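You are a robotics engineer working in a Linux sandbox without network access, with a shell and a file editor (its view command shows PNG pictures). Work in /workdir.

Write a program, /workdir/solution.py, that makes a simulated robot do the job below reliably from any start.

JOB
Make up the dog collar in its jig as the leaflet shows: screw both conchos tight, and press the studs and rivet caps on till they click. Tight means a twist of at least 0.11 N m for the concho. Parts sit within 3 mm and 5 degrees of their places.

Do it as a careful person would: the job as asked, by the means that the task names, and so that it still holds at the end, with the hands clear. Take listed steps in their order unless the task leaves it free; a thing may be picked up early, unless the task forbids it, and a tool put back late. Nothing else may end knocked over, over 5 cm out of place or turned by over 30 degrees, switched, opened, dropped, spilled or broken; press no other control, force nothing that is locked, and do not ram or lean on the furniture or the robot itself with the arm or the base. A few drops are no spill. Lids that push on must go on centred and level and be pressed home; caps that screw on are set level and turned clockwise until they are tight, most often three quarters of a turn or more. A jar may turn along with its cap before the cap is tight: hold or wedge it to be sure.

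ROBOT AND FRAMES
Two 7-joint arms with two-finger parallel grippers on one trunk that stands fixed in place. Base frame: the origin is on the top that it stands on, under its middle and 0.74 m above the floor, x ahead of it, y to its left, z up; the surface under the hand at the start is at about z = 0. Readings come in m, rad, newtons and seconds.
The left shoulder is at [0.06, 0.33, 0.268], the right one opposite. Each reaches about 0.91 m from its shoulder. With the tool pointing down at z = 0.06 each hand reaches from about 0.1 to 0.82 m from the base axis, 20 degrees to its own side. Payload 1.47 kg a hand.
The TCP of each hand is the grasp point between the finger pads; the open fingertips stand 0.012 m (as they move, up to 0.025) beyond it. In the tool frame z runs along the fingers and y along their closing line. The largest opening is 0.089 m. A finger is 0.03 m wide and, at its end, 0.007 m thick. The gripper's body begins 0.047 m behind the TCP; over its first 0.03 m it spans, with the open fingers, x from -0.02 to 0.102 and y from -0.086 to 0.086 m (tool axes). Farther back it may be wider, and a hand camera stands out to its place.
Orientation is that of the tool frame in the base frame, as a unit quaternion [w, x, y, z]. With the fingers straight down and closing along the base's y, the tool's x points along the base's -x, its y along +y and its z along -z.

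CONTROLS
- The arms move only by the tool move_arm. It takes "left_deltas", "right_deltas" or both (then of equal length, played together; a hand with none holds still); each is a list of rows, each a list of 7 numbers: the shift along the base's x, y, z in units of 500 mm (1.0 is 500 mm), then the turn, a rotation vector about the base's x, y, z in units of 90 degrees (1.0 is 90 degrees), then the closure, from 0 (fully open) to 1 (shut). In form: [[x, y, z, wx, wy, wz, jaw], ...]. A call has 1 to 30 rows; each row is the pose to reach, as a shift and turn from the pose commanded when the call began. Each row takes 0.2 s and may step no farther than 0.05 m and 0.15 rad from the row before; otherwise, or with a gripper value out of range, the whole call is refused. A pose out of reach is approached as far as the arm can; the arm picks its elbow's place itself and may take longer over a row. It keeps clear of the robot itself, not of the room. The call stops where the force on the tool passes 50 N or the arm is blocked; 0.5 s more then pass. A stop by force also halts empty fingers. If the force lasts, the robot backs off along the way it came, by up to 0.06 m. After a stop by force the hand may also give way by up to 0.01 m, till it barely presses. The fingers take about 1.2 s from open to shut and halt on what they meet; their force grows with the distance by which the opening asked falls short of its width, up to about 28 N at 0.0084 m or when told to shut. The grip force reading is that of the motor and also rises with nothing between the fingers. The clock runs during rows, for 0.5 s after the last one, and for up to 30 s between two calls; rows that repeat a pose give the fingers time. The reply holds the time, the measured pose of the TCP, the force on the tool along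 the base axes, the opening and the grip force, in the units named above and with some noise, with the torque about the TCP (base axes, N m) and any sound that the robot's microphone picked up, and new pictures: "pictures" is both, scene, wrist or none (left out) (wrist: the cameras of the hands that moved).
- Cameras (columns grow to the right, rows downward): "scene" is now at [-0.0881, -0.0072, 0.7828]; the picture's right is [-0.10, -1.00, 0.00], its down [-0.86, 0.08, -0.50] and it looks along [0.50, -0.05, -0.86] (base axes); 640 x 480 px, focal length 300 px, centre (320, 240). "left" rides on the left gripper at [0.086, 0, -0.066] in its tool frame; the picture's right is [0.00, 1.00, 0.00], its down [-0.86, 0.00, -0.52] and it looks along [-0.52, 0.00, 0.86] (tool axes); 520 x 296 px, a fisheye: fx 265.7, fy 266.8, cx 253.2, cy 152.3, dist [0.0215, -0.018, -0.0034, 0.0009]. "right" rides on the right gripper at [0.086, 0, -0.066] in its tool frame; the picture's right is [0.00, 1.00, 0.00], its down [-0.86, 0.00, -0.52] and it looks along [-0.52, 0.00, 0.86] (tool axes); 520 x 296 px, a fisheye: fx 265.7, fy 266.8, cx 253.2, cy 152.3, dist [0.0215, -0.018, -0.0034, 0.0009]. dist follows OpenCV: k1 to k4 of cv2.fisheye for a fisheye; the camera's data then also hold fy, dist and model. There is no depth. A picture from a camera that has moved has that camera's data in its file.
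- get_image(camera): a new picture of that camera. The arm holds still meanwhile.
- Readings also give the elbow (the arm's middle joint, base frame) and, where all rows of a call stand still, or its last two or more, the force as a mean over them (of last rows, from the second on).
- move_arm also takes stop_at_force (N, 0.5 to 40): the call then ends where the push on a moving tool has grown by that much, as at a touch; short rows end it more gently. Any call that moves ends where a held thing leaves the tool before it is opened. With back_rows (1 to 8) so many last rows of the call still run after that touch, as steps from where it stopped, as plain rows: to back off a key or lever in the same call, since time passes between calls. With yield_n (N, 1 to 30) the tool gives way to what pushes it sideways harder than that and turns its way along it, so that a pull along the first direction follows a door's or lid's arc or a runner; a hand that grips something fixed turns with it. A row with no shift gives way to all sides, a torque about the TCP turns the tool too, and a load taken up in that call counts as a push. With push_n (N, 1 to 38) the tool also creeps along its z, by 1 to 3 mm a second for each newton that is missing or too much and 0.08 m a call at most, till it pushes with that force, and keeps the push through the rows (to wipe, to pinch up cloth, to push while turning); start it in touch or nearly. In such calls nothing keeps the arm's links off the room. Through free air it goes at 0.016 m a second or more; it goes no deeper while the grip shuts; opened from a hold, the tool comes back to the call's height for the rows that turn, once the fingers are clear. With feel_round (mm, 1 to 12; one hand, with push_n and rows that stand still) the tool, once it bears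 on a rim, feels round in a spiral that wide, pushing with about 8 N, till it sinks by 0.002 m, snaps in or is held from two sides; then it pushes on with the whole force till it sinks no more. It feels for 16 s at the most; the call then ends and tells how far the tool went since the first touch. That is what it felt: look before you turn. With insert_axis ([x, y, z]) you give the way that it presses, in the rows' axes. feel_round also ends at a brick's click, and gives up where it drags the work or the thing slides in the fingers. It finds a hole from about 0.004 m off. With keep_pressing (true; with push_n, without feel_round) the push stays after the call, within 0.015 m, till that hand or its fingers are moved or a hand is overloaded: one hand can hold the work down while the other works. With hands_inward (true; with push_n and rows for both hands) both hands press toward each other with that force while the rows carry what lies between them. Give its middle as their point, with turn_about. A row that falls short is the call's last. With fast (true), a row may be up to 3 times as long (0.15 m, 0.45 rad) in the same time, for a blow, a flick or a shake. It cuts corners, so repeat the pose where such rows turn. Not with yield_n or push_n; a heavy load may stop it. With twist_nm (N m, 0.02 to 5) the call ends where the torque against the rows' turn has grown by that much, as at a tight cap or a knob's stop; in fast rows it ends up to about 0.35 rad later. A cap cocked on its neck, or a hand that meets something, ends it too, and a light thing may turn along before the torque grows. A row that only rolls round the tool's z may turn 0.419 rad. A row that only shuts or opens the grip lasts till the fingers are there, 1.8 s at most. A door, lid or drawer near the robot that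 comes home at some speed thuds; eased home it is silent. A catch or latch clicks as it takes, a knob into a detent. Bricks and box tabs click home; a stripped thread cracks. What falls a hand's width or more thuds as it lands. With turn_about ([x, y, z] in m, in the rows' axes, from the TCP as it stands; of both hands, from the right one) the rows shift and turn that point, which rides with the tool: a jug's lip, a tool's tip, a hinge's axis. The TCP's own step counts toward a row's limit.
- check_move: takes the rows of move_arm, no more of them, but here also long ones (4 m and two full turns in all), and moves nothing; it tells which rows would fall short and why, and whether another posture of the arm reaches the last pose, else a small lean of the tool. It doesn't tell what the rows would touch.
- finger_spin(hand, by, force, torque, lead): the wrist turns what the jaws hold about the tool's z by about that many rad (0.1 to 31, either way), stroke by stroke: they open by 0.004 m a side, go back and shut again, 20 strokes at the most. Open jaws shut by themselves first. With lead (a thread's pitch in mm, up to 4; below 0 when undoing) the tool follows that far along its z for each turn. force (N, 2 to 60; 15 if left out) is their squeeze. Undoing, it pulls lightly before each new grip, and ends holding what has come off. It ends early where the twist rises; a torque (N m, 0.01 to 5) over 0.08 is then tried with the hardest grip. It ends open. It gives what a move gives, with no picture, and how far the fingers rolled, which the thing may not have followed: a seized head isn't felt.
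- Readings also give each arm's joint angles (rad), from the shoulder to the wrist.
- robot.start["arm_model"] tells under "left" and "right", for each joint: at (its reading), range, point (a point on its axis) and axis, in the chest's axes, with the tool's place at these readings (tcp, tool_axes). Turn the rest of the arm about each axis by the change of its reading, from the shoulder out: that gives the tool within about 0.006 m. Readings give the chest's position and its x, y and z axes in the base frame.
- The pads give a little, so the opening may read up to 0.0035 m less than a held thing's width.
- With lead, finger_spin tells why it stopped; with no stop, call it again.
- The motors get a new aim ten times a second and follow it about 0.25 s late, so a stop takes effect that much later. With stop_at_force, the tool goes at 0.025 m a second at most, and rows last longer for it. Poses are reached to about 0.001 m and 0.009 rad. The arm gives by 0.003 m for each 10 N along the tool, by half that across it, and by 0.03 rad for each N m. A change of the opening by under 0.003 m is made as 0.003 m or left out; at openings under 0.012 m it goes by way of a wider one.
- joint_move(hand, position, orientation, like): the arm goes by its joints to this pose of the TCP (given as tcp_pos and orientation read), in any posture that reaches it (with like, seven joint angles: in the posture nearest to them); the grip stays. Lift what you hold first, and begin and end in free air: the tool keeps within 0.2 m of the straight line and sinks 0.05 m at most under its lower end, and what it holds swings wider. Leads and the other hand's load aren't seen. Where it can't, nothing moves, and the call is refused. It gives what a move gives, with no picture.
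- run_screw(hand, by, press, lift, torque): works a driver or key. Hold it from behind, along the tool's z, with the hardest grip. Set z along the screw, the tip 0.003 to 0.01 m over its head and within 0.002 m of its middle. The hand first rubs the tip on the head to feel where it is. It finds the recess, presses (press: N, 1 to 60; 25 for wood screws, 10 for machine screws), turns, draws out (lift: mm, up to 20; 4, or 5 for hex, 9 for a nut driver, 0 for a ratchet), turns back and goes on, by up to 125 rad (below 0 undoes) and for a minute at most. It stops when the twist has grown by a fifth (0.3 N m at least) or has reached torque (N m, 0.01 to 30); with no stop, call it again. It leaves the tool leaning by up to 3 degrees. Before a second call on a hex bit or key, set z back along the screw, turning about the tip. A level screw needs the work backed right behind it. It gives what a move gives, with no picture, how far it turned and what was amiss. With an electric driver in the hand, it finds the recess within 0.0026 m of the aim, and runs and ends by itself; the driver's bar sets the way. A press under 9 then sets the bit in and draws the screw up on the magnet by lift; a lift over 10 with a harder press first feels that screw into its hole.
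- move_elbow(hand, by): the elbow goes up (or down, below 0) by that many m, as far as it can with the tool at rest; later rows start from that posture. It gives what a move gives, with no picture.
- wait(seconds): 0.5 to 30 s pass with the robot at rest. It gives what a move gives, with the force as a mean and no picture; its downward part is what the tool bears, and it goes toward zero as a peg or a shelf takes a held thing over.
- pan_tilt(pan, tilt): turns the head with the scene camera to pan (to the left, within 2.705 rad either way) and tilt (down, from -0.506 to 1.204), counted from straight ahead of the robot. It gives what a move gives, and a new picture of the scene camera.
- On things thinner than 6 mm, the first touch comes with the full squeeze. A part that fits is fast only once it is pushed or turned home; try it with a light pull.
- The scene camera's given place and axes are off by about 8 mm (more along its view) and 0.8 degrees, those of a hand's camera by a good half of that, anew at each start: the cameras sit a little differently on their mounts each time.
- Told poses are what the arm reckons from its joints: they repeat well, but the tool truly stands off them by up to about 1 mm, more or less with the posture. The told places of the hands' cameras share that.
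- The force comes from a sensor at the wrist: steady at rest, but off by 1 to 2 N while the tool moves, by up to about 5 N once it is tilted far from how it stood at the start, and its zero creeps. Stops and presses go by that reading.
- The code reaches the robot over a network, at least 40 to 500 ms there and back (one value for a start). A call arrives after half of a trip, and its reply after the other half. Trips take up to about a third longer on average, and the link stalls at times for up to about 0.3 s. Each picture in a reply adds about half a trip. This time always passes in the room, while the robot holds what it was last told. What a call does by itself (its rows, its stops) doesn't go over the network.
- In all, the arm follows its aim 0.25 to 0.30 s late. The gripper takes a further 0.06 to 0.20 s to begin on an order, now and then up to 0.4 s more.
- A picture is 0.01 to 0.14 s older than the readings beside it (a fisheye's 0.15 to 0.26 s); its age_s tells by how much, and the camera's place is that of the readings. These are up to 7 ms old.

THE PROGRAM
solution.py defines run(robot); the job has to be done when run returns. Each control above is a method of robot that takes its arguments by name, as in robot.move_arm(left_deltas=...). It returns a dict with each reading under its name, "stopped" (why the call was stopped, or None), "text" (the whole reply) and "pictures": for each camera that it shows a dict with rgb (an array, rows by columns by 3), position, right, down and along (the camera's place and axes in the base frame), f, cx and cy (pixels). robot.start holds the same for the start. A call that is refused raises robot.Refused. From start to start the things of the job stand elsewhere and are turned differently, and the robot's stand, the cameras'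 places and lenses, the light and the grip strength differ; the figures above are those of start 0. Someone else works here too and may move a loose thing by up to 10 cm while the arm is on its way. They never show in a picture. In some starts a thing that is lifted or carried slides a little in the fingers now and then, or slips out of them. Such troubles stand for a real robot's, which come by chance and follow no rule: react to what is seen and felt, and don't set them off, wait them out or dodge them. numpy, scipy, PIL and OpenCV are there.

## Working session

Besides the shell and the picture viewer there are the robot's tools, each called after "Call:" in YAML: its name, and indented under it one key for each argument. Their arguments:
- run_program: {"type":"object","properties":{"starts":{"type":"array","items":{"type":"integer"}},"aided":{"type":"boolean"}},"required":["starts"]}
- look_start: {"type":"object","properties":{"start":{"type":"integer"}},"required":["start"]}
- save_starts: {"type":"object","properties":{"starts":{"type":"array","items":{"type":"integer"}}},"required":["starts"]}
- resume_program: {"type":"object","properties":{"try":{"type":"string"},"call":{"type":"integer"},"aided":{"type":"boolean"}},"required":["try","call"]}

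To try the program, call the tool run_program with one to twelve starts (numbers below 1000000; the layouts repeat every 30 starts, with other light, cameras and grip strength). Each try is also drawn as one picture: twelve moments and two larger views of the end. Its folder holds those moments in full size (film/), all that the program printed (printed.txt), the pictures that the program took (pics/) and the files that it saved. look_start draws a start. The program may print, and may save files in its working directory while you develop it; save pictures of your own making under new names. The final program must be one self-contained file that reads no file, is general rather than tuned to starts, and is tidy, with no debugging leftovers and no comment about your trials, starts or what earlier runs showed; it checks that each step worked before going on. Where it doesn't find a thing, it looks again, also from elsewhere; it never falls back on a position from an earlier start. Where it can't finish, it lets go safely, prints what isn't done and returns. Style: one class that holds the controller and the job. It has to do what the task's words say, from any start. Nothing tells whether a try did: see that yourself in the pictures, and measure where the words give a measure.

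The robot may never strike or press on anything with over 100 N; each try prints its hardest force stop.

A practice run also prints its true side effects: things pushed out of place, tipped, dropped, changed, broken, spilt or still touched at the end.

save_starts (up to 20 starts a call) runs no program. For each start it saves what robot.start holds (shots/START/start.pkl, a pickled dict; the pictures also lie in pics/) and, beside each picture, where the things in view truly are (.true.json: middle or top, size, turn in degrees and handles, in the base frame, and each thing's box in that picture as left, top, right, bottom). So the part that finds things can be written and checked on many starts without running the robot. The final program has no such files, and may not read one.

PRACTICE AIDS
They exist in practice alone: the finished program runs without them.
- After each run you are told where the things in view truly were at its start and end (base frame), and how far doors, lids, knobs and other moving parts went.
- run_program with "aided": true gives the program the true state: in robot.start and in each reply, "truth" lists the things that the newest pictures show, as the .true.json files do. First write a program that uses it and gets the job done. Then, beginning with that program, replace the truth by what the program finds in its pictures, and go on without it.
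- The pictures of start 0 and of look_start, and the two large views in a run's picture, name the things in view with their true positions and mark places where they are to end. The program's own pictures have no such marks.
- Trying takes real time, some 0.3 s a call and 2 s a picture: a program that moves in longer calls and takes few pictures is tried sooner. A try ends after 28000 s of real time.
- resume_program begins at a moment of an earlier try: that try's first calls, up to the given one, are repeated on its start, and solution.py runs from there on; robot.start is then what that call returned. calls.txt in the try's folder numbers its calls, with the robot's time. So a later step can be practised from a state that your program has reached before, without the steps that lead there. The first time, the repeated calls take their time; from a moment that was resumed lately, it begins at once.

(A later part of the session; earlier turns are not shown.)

```bash
cd /workdir && ls dev && cat dev/core_a.py
```

```text
__pycache__
ba0.pkl
ba0.py
build.sh
cal.pkl
cal.py
cal2.pkl
cam.py
collect.py
core.py
core_a.py
core_b.py
data.py
dv.py
dv2.py
fitp.py
h0.py
layouts.pkl
lg.sh
mont.py
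motion.py
parts.pkl
patch.py
prep.py
rec.py
t1.py
t2.py
t4.py
trace.py
v0.py
vision.py
"""Makes up the dog collar in its jig. Lengths are in millimetres, angles in radians."""
from types import SimpleNamespace

import cv2
import numpy as np
from scipy.spatial.transform import Rotation

# The robot

HANDS = ('left', 'right')
UP = np.array([0.0, 0.0, 1.0])
FULL_OPENING = 89.0
JOINT_MARGINS = (0.1, 0.1, 0.1, 0.02, 0.1, 0.1, 0.1)
PARKED = (-0.88, -0.82, 0.0, 2.64, 0.0, 1.32)
CAMERA_OFFSET = np.array([0.0, -39.4, -101.6])
CAMERA_AXES = np.array([[0, 1, 0], [-0.8559, 0, -0.5172], [-0.5172, 0, 0.8559]]).T

# The jig, in the frame of its board: the buckle lies toward +y.

BOARD_SIZE = (117.5, 329.5)
BOARD_TOP = 12.0
STRAP_TOP = 20.0
COLLAR = (-70.0, 12.0)
# From the buckle on: place along the strap, letter on the leaflet, height of the tip.
POSTS = [(166, 'C', 29.0), (134, 'D', 25.3), (96, 'B', 28.0), (58, 'D', 25.3), (24, 'A', 27.5),
         (-24, 'A', 27.5), (-58, 'D', 25.3), (-96, 'B', 28.0), (-134, 'D', 25.3), (-166, 'D', 25.3)]
# By letter: what goes on the post, and the thickness of what lies under it on the strap.
FASTENERS = {'A': ('cap', 2), 'B': ('concho', 3), 'C': ('stud', 4), 'D': ('stud', 0)}
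TIGHT = 0.15
# Wooden blocks and rests: x, y, half length, half width, top.
BLOCKS = [(x, y, 4, 14, 16) for x in (-93.5, -46.5) for y in (-213, 12, 217)]
RESTS = [(83, -115, 23, 5, 22), (83, 115, 23, 5, 22), (8, 58, 16, 3, 21), (8, 92, 16, 3, 21)]
# Whatever else stands on the board, in the form that clearance() takes.
FIXTURES = [(0, 0, 0, *BOARD_SIZE, 0, BOARD_TOP), (-70, 2, 0, 19, 300, 0, 16.5), (-70, 260, 0, 25, 32, 0, 23),
            (8, -100, 0, 0, 0, 7, 24), (8, -160, 0, 0, 0, 7, 24), (80.5, 262, 0, 11, 20, 0, 23)]
# Room left for the tools and boxes that stand farther along the bench.
BENCH_ENDS = [(0, side * (start + 300), 0, 600, 300, 0, top)
              for side in (-1, 1) for start, top in ((475, 45), (600, 120))]

# Rings of the turned things, bore first: height from the middle, radius, weight as a crease, weight as a spot.
PROFILES = {
    'stud': [(-9, 3, 0, 1), (-9, 6.8, 0.7, 0), (-2.5, 6.8, 0.4, 0), (-1, 6.8, 0, 0), (9, 1.4, 0, 2)],
    'cap': [(-6, 3, 0, 1.5), (-6, 6.3, 0.7, 0), (0.5, 6.3, 0.3, 0), (2.5, 6.1, 0, 0), (4.6, 4.4, 0, 0),
            (5.9, 1.6, 0, 0)],
    'concho': [(-7, 3.2, 0, 1.5), (-7, 12.5, 0.7, 0), (1.7, 12.5, 0.7, 0), (3.8, 6.6, 1, 0), (6.6, 3, 0, 0)],
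    'spool': [(-22, 18.5, 0, 0), (22, 18.5, 1, 0), (22, 7, 1, 0)]}
# Tilts in degrees at which they rest on a flat top, and at which they may lean on something.
RESTING_TILTS = {'stud': (0, 90, 119), 'cap': (0, 89), 'concho': (0, 90, 164, 180), 'spool': (0,)}
LEANING_TILTS = {'stud': (45, 150), 'cap': (45, 135, 180), 'concho': (33, 60, 130), 'spool': ()}
# Leans of the hand at which a part may be set down.
LEANS = np.radians(np.arange(-20, 69, 4))
# Offsets along the tool's x and y at which a hole is felt for.
SEARCH = [(0, 0), (1.1, 0), (-1.1, 0), (0, 1.1), (0, -1.1), (2.2, 0), (-2.2, 0),
          (1.2, 1.2), (-1.2, 1.2), (-1.2, -1.2), (1.2, -1.2)]

# Colours as log ratios of red and of blue to green, with their spread.
TINTS = {'board': [(-0.35, 0.3, 0.25)], 'paper': [(0.06, -0.08, 0.1)], 'strap': [(0.43, -0.62, 0.16)],
         'plate': [(0.25, -1.1, 0.4)], 'rosette': [(0.88, -0.12, 0.3)], 'tab': [(0.27, -0.16, 0.14)],
         'cap': [(0.25, -1.05, 0.3)], 'stud': [(0.04, -0.05, 0.13)], 'concho': [(0.04, -0.05, 0.13), (-0.85, -0.05, 0.25)]}
# Mixes of red, green and blue in which a thing outshines what lies around it.
TONES = {'bright': (1, 0, 0), 'dark': (0, -0.5, -0.5), 'red': (1, -1, 0), 'yellow': (-0.6, 1.3, -0.7)}


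# Geometry. A pose is (x, y, z, yaw, roll, pitch); most functions take stacks of their arguments.

def rotation(vector):
    return Rotation.from_rotvec(vector).as_matrix()


def unit(vectors):
    return vectors / (np.linalg.norm(vectors, axis=-1, keepdims=True) + 1e-9)


def tilted(tilt, yaw):
    return np.stack(np.broadcast_arrays(np.sin(tilt) * np.cos(yaw), np.sin(tilt) * np.sin(yaw), np.cos(tilt)), -1)


def at_height(point, z):
    return np.array([point[0], point[1], z], float)


def apart(one, other):
    """Distance in plan."""
    return np.linalg.norm(np.asarray(one)[..., :2] - np.asarray(other)[..., :2], axis=-1)


def lattice(*ranges):
    return np.stack(np.meshgrid(*ranges, indexing='ij'), -1).reshape(-1, len(ranges)).astype(float)


def frame(poses):
    return Rotation.from_euler('ZXY', np.asarray(poses)[..., 3:]).as_matrix()


def placed(points, poses):
    poses = np.asarray(poses, float)
    moved = np.reshape(points, (-1, 3)) @ frame(poses).swapaxes(-1, -2) + poses[..., None, :3]
    return moved.reshape(poses.shape[:-1] + np.shape(points))


def placed_prisms(prisms, pose):
    prisms = np.array(prisms, float)
    middles = placed(prisms[:, [0, 1, 6]], pose)
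    return np.c_[middles[:, :2], prisms[:, 2] + pose[3], prisms[:, 3:6], middles[:, 2]]


def tool_axes(heading, lean=0.0):
    """Fingers down with the camera side toward heading; a lean raises that side."""
    return (rotation(np.multiply.outer(heading, UP)) @ np.diag([1.0, -1.0, -1.0])
            @ rotation(np.multiply.outer(lean, [0.0, 1.0, 0.0])))


def fingertip(opening):
    """How far the fingertips stand beyond the TCP."""
    return np.sqrt(55.0 ** 2 - (opening / 2 - 8.5) ** 2) - 29.6


def hand_shape(openings):
    """Balls (x, y, z, radius) in the tool frame that cover the hand."""
    across = np.linspace(-15, 15, 7)
    finger = np.vstack([lattice(across, [0, 3.7, 7.5], [0], [0]), lattice(across, [0, 12], [-14], [0]),
                        lattice([-10, 0, 10], [6, 20], [-42], [9]), lattice([-10, 10], [32], [-74, -94], [14])])
    body = np.vstack([lattice([-10, 10], [-40, -20, 20, 40], [-52, -72], [14]),
                      lattice([35, 55, 75, 92], [-18, 0, 18], [-57, -77], [16]),
                      lattice([0], [0], [-110, -140, -170, -200, -230], [52])])
    finger = finger + np.stack(np.broadcast_arrays(0, openings / 2, fingertip(openings), 0), -1)[..., None, :]
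    return np.concatenate([finger, finger * [1, -1, 1, 1], np.broadcast_to(body, finger.shape[:-2] + body.shape)], -2)


def beside(points, prism):
    """Distance in plan from an upright prism (x, y, yaw, half length, half width, rounding, top); inside below 0."""
    x, y, yaw, length, width, radius, _ = prism
    dx, dy = points[..., 0] - x, points[..., 1] - y
    along = np.abs(dx * np.cos(yaw) + dy * np.sin(yaw)) - length
    across = np.abs(dy * np.cos(yaw) - dx * np.sin(yaw)) - width
    return np.hypot(np.maximum(along, 0), np.maximum(across, 0)) + np.minimum(np.maximum(along, across), 0) - radius


def clearance(points, radii, prisms):
    """Least gap, up to 40, between balls (..., n, 3) and prisms.

    Heights are known better than places, so a gap under a bare point counts sixfold.
    """
    gaps = np.full(points.shape[:-1], 40.0) + radii
    scale = np.where(np.asarray(radii) > 0, 1.0, 6.0)
    low, high = points.reshape(-1, 3).min(0), points.reshape(-1, 3).max(0)
    for prism in prisms:
        if beside((low + high) / 2, prism) < apart(low, high) / 2 + 40 + np.max(radii):
            above = np.maximum(points[..., 2] - prism[6], 0) * scale
            gaps = np.minimum(gaps, np.hypot(np.maximum(beside(points, prism), 0), above))
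    return (gaps - radii).min(-1)


def hand_gap(positions, axes, openings, prisms):
    shape = hand_shape(openings).astype(np.float32)
    points = np.asarray(positions)[:, None] + shape[..., :3] @ np.asarray(axes).swapaxes(-1, -2)
    return clearance(points.astype(np.float32), shape[..., 3], np.float32(prisms))


def extent(kind, axes, toward):
    """How far a turned thing reaches from its middle in a direction."""
    height, radius, _, _ = np.array(PROFILES[kind], float).T
    cos = np.sum(axes * toward, -1)[..., None]
    return np.max(height * cos + radius * np.sqrt(np.maximum(1 - cos ** 2, 0)), -1)


def footprint(part):
    """The prism round a turned thing."""
    yaw = np.arctan2(part.axis[1], part.axis[0])
    ahead, left, behind, top = extent(part.kind, part.axis, tilted(np.pi / 2 * np.array([1, 1, 1, 0]),
                                                                   yaw + np.pi / 2 * np.arange(4)))
    rounding = min(ahead, left) * part.axis[2] ** 4
    return (*(part.centre + tilted(np.pi / 2, yaw) * (ahead - behind) / 2)[:2], yaw,
            (ahead + behind) / 2 - rounding, left - rounding, rounding, part.centre[2] + top)


def landing(kind, centres, axes, widths, leans):
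    """The TCP's height at which a part, given in the tool frame, is let go at a lean, and how badly it lands.

    Best it lands upright; on its side it is half way there.
    """
    down = tilted(leans, np.pi)
    lowest = np.sum(centres * down, -1) + extent(kind, axes, down)
    corner = 15 * np.abs(np.sin(leans)) + fingertip(widths) * np.cos(leans) + 0.7
    tilt = np.degrees(np.arccos(np.clip(-np.sum(axes * down, -1), -1, 1)))
    cost = np.minimum(0.04 * tilt + 0.5 * np.maximum(tilt - 25, 0), 12 + 0.3 * np.abs(tilt - 90))
    return np.maximum(lowest, corner), cost + 2 * np.maximum(corner - lowest, 0) + 0.5 * np.abs(leans)


def grounds(point, prisms):
    """Heights of the tops that a thing near a point may rest on."""
    inside = np.array([beside(np.asarray(point), prism) for prism in prisms])
    tops = prisms[:, 6]
    return np.unique(tops[(inside < 8) & (tops < 27) & (tops >= tops[inside < -14].max())])


# Outlines: short segments (n, 2, 3) that keep the thing on their left.

def polyline(corners, z, step):
    runs = [np.linspace(a, b, int(np.ceil(apart(a, b) / step)) + 1) for a, b in zip(corners, corners[1:])]
    return np.insert(np.vstack([np.stack([run[:-1], run[1:]], 1) for run in runs]), 2, z, axis=2)


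def rectangle(x, y, half_x, half_y, z, step=5.0):
    return polyline(np.array([[1, 1], [-1, 1], [-1, -1], [1, -1], [1, 1]]) * [half_x, half_y] + [x, y], z, step)


def circle(y, radius, count):
    """Round a disc, or with a negative count round a hole."""
    angles = np.linspace(0, 2 * np.pi, abs(count) + 1) * np.sign(count)
    return polyline(np.c_[np.cos(angles), np.sin(angles)] * radius / np.cos(np.pi / count) + [0, y], 0, 2 * radius)


def drawing(tone, rim, skirt, holes=()):
    """A flat thing's edges; where its side shows, the rim appears lower by the skirt."""
    segments = np.vstack([rim, *(circle(y, 2.8, -8) for y in holes)])
    return SimpleNamespace(tone=tone, rim=rim, segments=segments, skirt=skirt * (np.arange(len(segments)) < len(rim)))


def joined(*models):
    """One drawing from pairs of a drawing and its place."""
    return SimpleNamespace(tone=models[0][0].tone, skirt=np.concatenate([model.skirt for model, _ in models]),
                           segments=np.vstack([model.segments + place for model, place in models]))


def wood():
    return drawing('bright', np.vstack([rectangle(*block, 4) for block in BLOCKS + RESTS]), 2)


def leaflet_card():
    """The lower edges of the leaflet, from the middle of its foot."""
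    return drawing('bright', polyline(np.array([[170, 210], [0, 210], [0, -210], [170, -210]]), 0, 20), 0)


def make_flat(name, post):
    """A flat part that goes over the posts, with its places on the board (of its top) and the ways to grip it.

    A grip is the heading of the hand, the width, and the place of the pads along the part.
    """
    x, y = COLLAR
    quarter, eighths = np.pi / 2, np.arange(8) * np.pi / 4
    if name == 'strap':
        flat = SimpleNamespace(
            look=drawing('bright', rectangle(0, 0, 16.5, 200, 0, 10), 1.7, [place for place, _, _ in POSTS]),
            thickness=3.5, rack=(83, 0, 25.5), seat=(x, y, STRAP_TOP), turns=(0, np.pi),
            prisms=[(0, 0, 0, 16.5, 200, 0, 0)], grips=lattice([quarter, -quarter], [33], [0, -25, 25, -50, 50]))
    elif name == 'plate':
        flat = SimpleNamespace(
            look=drawing('yellow', rectangle(0, 0, 11, 36.3, 0), 1, (-24, 24)),
            thickness=2, rack=(8, 75, 23), seat=(x, y, STRAP_TOP + 2), turns=(0, np.pi),
            prisms=[(0, 0, 0, 11, 36.3, 0, 0)],
            grips=np.vstack([lattice([0, np.pi], [72.6], [0]), lattice([quarter, -quarter], [22], [0])]))
    elif name == 'rosette':
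        flat = SimpleNamespace(
            look=drawing('red', circle(0, 17.5, 24), 2.5, [0]),
            thickness=3, rack=(8, -100 if post > 0 else -160, 24), seat=(x, y + post, STRAP_TOP + 3), turns=eighths,
            prisms=[(0, 0, 0, 0, 0, 18, 0)], grips=lattice(eighths, [35.5], [0]))
    else:
        flat = SimpleNamespace(
            look=drawing('dark', polyline(np.array([[-11, 10], [-11, -20], [11, -20], [11, 10]]), 0, 3), 4),
            thickness=4, rack=(80.5, 262, 25), seat=(x, y + post + 10, STRAP_TOP + 4), turns=[0],
            prisms=[(0, 0, 0, 11, 20, 0, 0), (0, 15, 0, 14, 3, 0, 26)], grips=lattice([quarter, -quarter], [22], [-14]))
    flat.name, flat.pose, flat.done = name, None, False
    return flat


def contour(kind, centres, axes, eye, count):
    """Segments and weights of the outline, and of the bright spots, that turned things show to an eye."""
    height, radius, crease, spot = np.array(PROFILES[kind], float).T
    outward = unit(np.c_[np.r_[-1, -np.diff(radius), 1], np.r_[0, np.diff(height), 0]])
    sight = unit(eye - centres)
    cos = np.sum(sight * axes, -1)[:, None]
    sin = np.sqrt(np.maximum(1 - cos ** 2, 1e-9))
    near = (sight - cos * axes) / sin
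    frames = np.stack([near, np.cross(axes, near), axes], 1)
    rings = np.vstack([circle(0, size, count) + level * UP for level, size in zip(height, radius)])
    bearings = (np.arange(count) + 0.5) * 2 * np.pi / count
    facing = np.clip(0.5 + 6 * ((cos * outward[:, 0])[..., None]
                                + (sin * outward[:, 1])[..., None] * np.cos(bearings)), 0, 1)
    below, above = facing[:, :-1], facing[:, 1:]
    shown = np.abs(below - above) + below * above * crease[:, None]
    spots = np.where(height[:, None] < 0, below, above) * spot[:, None] * np.abs(cos[..., None])
    grazing = -cos * outward[1:-1, 0] / (sin * outward[1:-1, 1] + 1e-6)
    turn = np.arccos(np.clip(grazing, -1, 1))[..., None, None, None] * np.array([1, -1])[:, None, None]
    shares = np.array([[0, 1], [1, 2], [2, 3]]) / 3
    r, h = (value[:-1, None, None, None] + np.diff(value)[:, None, None, None] * shares for value in (radius, height))
    limbs = np.stack(np.broadcast_arrays(r * np.cos(turn), r * np.sin(turn), h), -1).reshape(len(cos), -1, 2, 3)
    local = np.concatenate([np.broadcast_to(rings, (len(cos), *rings.shape)), limbs], 1)
    steps = local[:, :, 1] - local[:, :, 0]
    lengths = np.hypot(steps[..., 1], steps[..., 0] * cos - steps[..., 2] * sin)
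    weights = np.c_[shown.reshape(len(cos), -1), np.repeat(np.abs(grazing) < 1, 6, 1)] * lengths
    segments = (local.reshape(len(cos), -1, 3) @ frames + centres[:, None]).reshape(local.shape)
    marked = np.flatnonzero(np.repeat(spot, count))
    return (segments, weights), (segments[:, marked], spots.reshape(len(cos), -1)[:, marked] * lengths[:, marked])


# Pictures. Pixels are complex numbers: column + i * row.

def make_view(picture):
    left, _, right = np.linalg.svd(np.array([picture['right'], picture['down'], picture['along']]).T)
    return SimpleNamespace(
        rgb=picture['rgb'].astype(np.float32), clear=np.ones(picture['rgb'].shape[:2], np.float32), cache={},
        origin=np.array(picture['position']) * 1000, axes=left @ right,
        fx=picture['f'], fy=picture.get('fy', picture['f']), cx=picture['cx'], cy=picture['cy'],
        dist=np.float32([*picture['dist'][::-1], 1]) if 'dist' in picture else None)


def hand_view(picture, tcp, opening, mount):
    view = make_view(picture)
    view.tcp, view.tool, view.opening = tcp, view.axes @ CAMERA_AXES.T, opening
    return aim_view(view, mount)


def aim_view(view, mount):
    """Place a hand's view by the error of its camera's mount, and blank out the fingers."""
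    told = view.tool @ CAMERA_AXES
    view.origin, view.axes = view.tcp + told @ (CAMERA_OFFSET + mount[:3]), told @ rotation(mount[3:])
    end, half = fingertip(view.opening), view.opening / 2
    finger = np.vstack([lattice([-16, 16], [half - 1, half + 9], [end + 1]),
                        lattice([-16, 16], [half - 1, half + 24], [end - 42])])
    view.clear[:], view.cache = 1, {}
    for side in (1, -1):
        pixels = project(view, view.tcp + (finger * [1, side, 1]) @ view.tool.T)
        cv2.fillConvexPoly(view.clear, cv2.convexHull(np.c_[pixels.real, pixels.imag].round().astype(np.int32)), 0)
    view.clear = cv2.erode(view.clear, np.ones((3, 3)), borderValue=0)
    return view


def project(view, points):
    x, y, z = np.moveaxis(((points - view.origin) @ view.axes).astype(np.float32), -1, 0)
    radius = np.hypot(x, y) + 1e-6
    angle = np.arctan2(radius, z)
    if view.dist is None:
        bent = np.tan(np.minimum(angle, 1.5))
    else:
        bent = angle * np.polyval(view.dist, np.minimum(angle * angle, 2.5))
    return (x * bent / radius * view.fx + view.cx) + 1j * (y * bent / radius * view.fy + view.cy)


def sample(image, pixels):
    """The image at these pixels; zero outside it."""
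    pixels = np.asarray(pixels, np.complex64)
    flat = np.resize(pixels, (-(-pixels.size // 1024), 1024))
    values = cv2.remap(image, flat.view(np.float32).reshape(-1, 1024, 2), None, cv2.INTER_LINEAR)
    return values.reshape(-1, *image.shape[2:])[:pixels.size].reshape(pixels.shape + image.shape[2:])


def smooth(image, blur):
    return cv2.GaussianBlur(image, (0, 0), blur)


def likeness(view, tint):
    """From 0 to 1: how close a view's colours are to a tint."""
    if tint not in view.cache:
        rgb = smooth(view.rgb, 0.7)
        ratios = np.log((rgb[..., [0, 2]] + 2) / (rgb[..., [1]] + 2))
        alike = np.max([np.exp(-np.sum((ratios - np.float32([red, blue])) ** 2, -1) / (2 * spread ** 2))
                        for red, blue, spread in TINTS[tint]], 0)
        view.cache[tint] = alike * np.clip(rgb.max(-1) / 25 - 1, 0, 1) * view.clear
    return view.cache[tint]


def edges(view, tone, blur):
    """Edges at twice the picture's size, evened out in contrast, with the clear area as third plane.

    With a tone they are its gradient; without one, colour edges of either sign, their angle doubled.
    """
    if (tone, blur) not in view.cache:
        rgb = cv2.resize(view.rgb, None, fx=2, fy=2, interpolation=cv2.INTER_CUBIC).clip(0)
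        mixes = [TONES[tone]] if tone else [(0.33, 0.33, 0.33), (1, -1, 0), (0, 1, -1)]
        planes = smooth(rgb @ np.float32(mixes).T, 2 * blur)
        slope = (cv2.Sobel(planes, -1, 1, 0) + 1j * cv2.Sobel(planes, -1, 0, 1)) * (blur + 0.6) / 4
        if not tone:
            slope = np.sum(slope ** 2, -1)
            slope /= np.sqrt(np.abs(slope)) + 1e-6
        level = np.sqrt(smooth(np.abs(slope) ** 2, 4 + 2 * blur)) + 1 + 0.02 * smooth(rgb[..., 1], 8)
        clear = cv2.resize(view.clear, None, fx=2, fy=2)
        slope *= clear / level
        view.cache[tone, blur] = np.dstack([slope.real, slope.imag, clear])
    return view.cache[tone, blur]


def match(view, segments, weights, tone, blur):
    """How much edge a view shows along segments (..., n, 2, 3), and how much of them it can see."""
    ends = project(view, segments)
    along = ends[..., 1] - ends[..., 0]
    across = -1j * along / (np.abs(along) + 1e-6)
    across = across if tone else across ** 2
    found = sample(edges(view, tone, blur), ends.sum(-1) + 0.5 + 0.5j)
    response = found[..., 0] * across.real + found[..., 1] * across.imag
    return np.array([np.sum(weights * response, -1), np.sum(weights * found[..., 2], -1)])


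def cover(view, outline, poses, tint, depth):
    """How much more of a tint lies in a band inside an outline than in one outside it."""
    inward = np.cross(UP, unit(outline[:, 1] - outline[:, 0])) * depth
    bands = outline.mean(1) + np.array([1, 0.35, -0.35, -1])[:, None, None] * inward
    return sample(likeness(view, tint), project(view, placed(bands, poses))).mean(-1) @ [0.5, 0.5, -0.5, -0.5]


def in_sight(view, points, prisms):
    """Which points show in a view, with nothing in front of them."""
    rays = points[:, None] + unit(view.origin - points)[:, None] * np.array([0, 8, 16, 25, 35, 50, 80, 130])[:, None]
    return (sample(view.clear, project(view, points)) > 0.9) & (clearance(rays, 0, prisms) > 1)


# Fitting

def scan(score, candidates):
    return np.concatenate([score(batch) for batch in np.array_split(candidates, 1 + len(candidates) // 1000)])


def climb(score, start, spread, rounds=12, count=120):
    """The parameters near start that score best, by a cross-entropy search."""
    random = np.random.default_rng(0)
    middle, shape = np.array(start, float), np.diag(spread)
    weights = np.log(count // 5 + 0.5) - np.log(np.arange(count // 5) + 1)
    weights /= weights.sum()
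    for _ in range(rounds):
        steps = random.standard_normal((count, len(shape))) @ shape
        best = steps[np.argsort(-score(middle + steps))[:len(weights)]]
        middle += weights @ best
        shape = np.linalg.qr(np.vstack([0.3 * shape, np.sqrt(weights)[:, None] * best]), 'r')
    return middle


def as_seen(model, pose, view):
    """A drawing's segments as a view sees them near a pose, and their weights."""
    eye = (view.origin - pose[:3]) @ frame(pose)
    sight = eye - model.segments.mean(1)
    side_shows = np.sum(np.cross(model.segments[:, 1] - model.segments[:, 0], UP) * sight, 1) > 0
    weights = np.minimum(180 / np.linalg.norm(sight, axis=1), 1) ** 2
    return model.segments - (side_shows * model.skirt)[:, None, None] * UP, weights


def fit_drawings(models, views, guess, spread):
    """The pose, about a spread off a guess at most, that fits drawings to views, and how well they fit."""
    seen = [(view, model.tone, *as_seen(model, guess, view)) for view in views for model in models]
    spread = np.array(spread, float)

    def tally(poses, blur):
        return sum(match(view, placed(segments, poses), weights, tone, blur) for view, tone, segments, weights in seen)

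    def score(poses, blur):
        return tally(poses, blur)[0] - 0.5 * np.sum(((poses - guess) / (spread + 1e-9)) ** 2, 1)

    pose = climb(lambda poses: score(poses, 1.5), guess, spread, 10, 200)
    pose = climb(lambda poses: score(poses, 0.5), pose, spread / 4, 12)
    found, visible = tally(pose[None], 0.5)[:, 0]
    return pose, found / (visible + 2)


def fit_mount(model, views, board):
    """The error of a hand camera's mount, and the board's pose, from views of the racked board.

    The first four views differ by a turn of the wrist alone.
    """
    shifts = []
    steps = np.arange(-42, 43, 2.0)
    candidates = lattice(steps, steps, [-12, -8, -4, 0, 4, 8, 12], [0], [0], [0])
    for view in views[:4]:
        segments, weights = as_seen(model, board, view)
        near = weights > 0.45

        def score(changes):
            return match(view, placed(segments[near], board + changes), 1.0, model.tone, 1.5)[0]

        shifts.append(climb(score, candidates[np.argmax(scan(score, candidates))], [2, 2, 3, 0.015, 0, 0], 8))
    shifts = np.array(shifts)
    system = np.vstack([np.c_[-view.axes, np.eye(3)[:, :2]] for view in views[:4]])
    offsets = np.linalg.lstsq(system, shifts[:, :3].ravel(), rcond=None)[0]
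    board = board + [*offsets[3:], 0, np.median(shifts[:, 3]), 0, 0]
    seen = [(view, *as_seen(model, board, view)) for view in views]
    moves = np.eye(6)[[0, 1, 3]]

    def tally(errors, blur):
        total = 0
        for view, segments, _ in seen:
            points = placed(segments, board + errors[:, 6:] @ moves)
            local = ((points - view.origin) @ view.axes).reshape(len(errors), -1, 3) - errors[:, None, :3]
            points = (local @ rotation(errors[:, 3:6]) @ view.axes.T + view.origin).reshape(points.shape)
            total = total + match(view, points, 1.0, model.tone, blur)
        return total

    spread = np.array([1.5, 1.5, 1.5, 0.01, 0.01, 0.01, 1.5, 1.5, 0.005])
    best = climb(lambda errors: tally(errors, 1.5)[0], np.r_[offsets[:3], np.zeros(6)], spread, 20)
    best = climb(lambda errors: tally(errors, 0.5)[0], best, spread / 3, 25)
    found, visible = tally(best[None], 0.5)[:, 0]
    return best[:6], board + best[6:] @ moves, found / (visible + 2)


def part_match(kind, views, poses, blur, count=16):
    """Score and quality of a turned thing at poses (middle, axis)."""
    total = 0
    for view in views:
        outline, spots = contour(kind, poses[:, :3], unit(poses[:, 3:]), view.origin, count)
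        total = total + match(view, *outline, None, blur)
        if spots[1].size:
            total = total + match(view, *spots, 'bright', blur)
    found, visible = total
    return (found - 0.25 * visible) / len(views), found / (visible + 5)


def fit_part(kind, views, guess, reach, floors, trials=5):
    """The turned thing of a kind that best fits the views near a guess, resting on one of the floors."""
    resting = np.radians(RESTING_TILTS[kind])
    axes = np.vstack([tilted(tilt, np.linspace(0, 2 * np.pi, 1 + int(18 * np.sin(tilt)), endpoint=False))
                      for tilt in np.r_[resting, np.radians(LEANING_TILTS[kind])]])
    steps = np.arange(-reach, reach + 1, 2.0)
    grid = lattice(guess[0] + steps, guess[1] + steps, floors, np.arange(len(axes)))
    axes = axes[grid[:, 3].astype(int)]
    starts = np.c_[grid[:, :2], grid[:, 2] + extent(kind, axes, -UP), axes]

    def score(poses, blur, count=16):
        axis = unit(poses[:, 3:])
        afloat = np.abs((poses[:, 2] - extent(kind, axis, -UP))[:, None] - floors).min(1)
        leaning = np.abs(np.arccos(axis[:, 2:]) - resting).min(1)
        return (part_match(kind, views, poses, blur, count)[0] - 2 * np.maximum(afloat - 0.5, 0) ** 2
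                - 4 * np.minimum(leaning / 0.15, 1) - 20 * (np.linalg.norm(poses[:, 3:], axis=1) - 1) ** 2)

    scores, found = scan(lambda poses: score(poses, 1.0, 10), starts), []
    for _ in range(trials):
        start = starts[np.argmax(scores)]
        scores[(axes @ start[3:] > 0.85) & (np.linalg.norm(starts[:, :3] - start[:3], axis=1) < 5)] = -np.inf
        found.append(climb(lambda poses: score(poses, 0.6), start, [1, 1, 0.5, 0.1, 0.1, 0.06], 7, 50))
    found = np.array(found)
    scores = score(found, 0.4)
    best = climb(lambda poses: score(poses, 0.4), found[np.argmax(scores)], [0.3, 0.3, 0.3, 0.04, 0.04, 0.04], 7, 80)
    rival = np.max(scores[unit(found[:, 3:]) @ unit(best[3:]) < 0.85], initial=0)
    part = SimpleNamespace(kind=kind, centre=best[:3], axis=unit(best[3:]), score=scores.max(),
                           doubt=rival / max(scores.max(), 1))
    part.quality = part_match(kind, views, best[None], 0.4)[1][0] * (filling(part, views) if kind in TINTS else 1)
    return part


def filling(part, views):
    """How much of a turned part's body shows its colour."""
    height, radius, _, _ = np.array(PROFILES[part.kind], float).T
    levels = np.linspace(height[0] + 1, height[-1] - 2, 5)
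    body = np.vstack([circle(0, 0.8 * np.interp(level, height, radius), 12)[:, 0] + level * UP for level in levels])
    body = part.centre + Rotation.align_vectors([part.axis], [UP])[0].apply(body)
    found, visible = np.sum([[sample(plane, project(view, body)).sum() for plane in (likeness(view, part.kind), view.clear)]
                             for view in views], 0)
    return found / (visible + 1)


def peaks(strength, least, spacing):
    return (strength == cv2.dilate(strength, np.ones((spacing, spacing)))) & (strength > least)


def find_rough(score, xs, ys, yaws, z=0.0, pitch=0.0):
    """The best pose in a range, and its score."""
    poses = lattice(xs, ys, [z], yaws, [0], [pitch])
    pose = climb(score, poses[np.argmax(scan(score, poses))], [4, 4, 0, 0.02, 0, 0])
    return pose, score(pose[None])[0]
```

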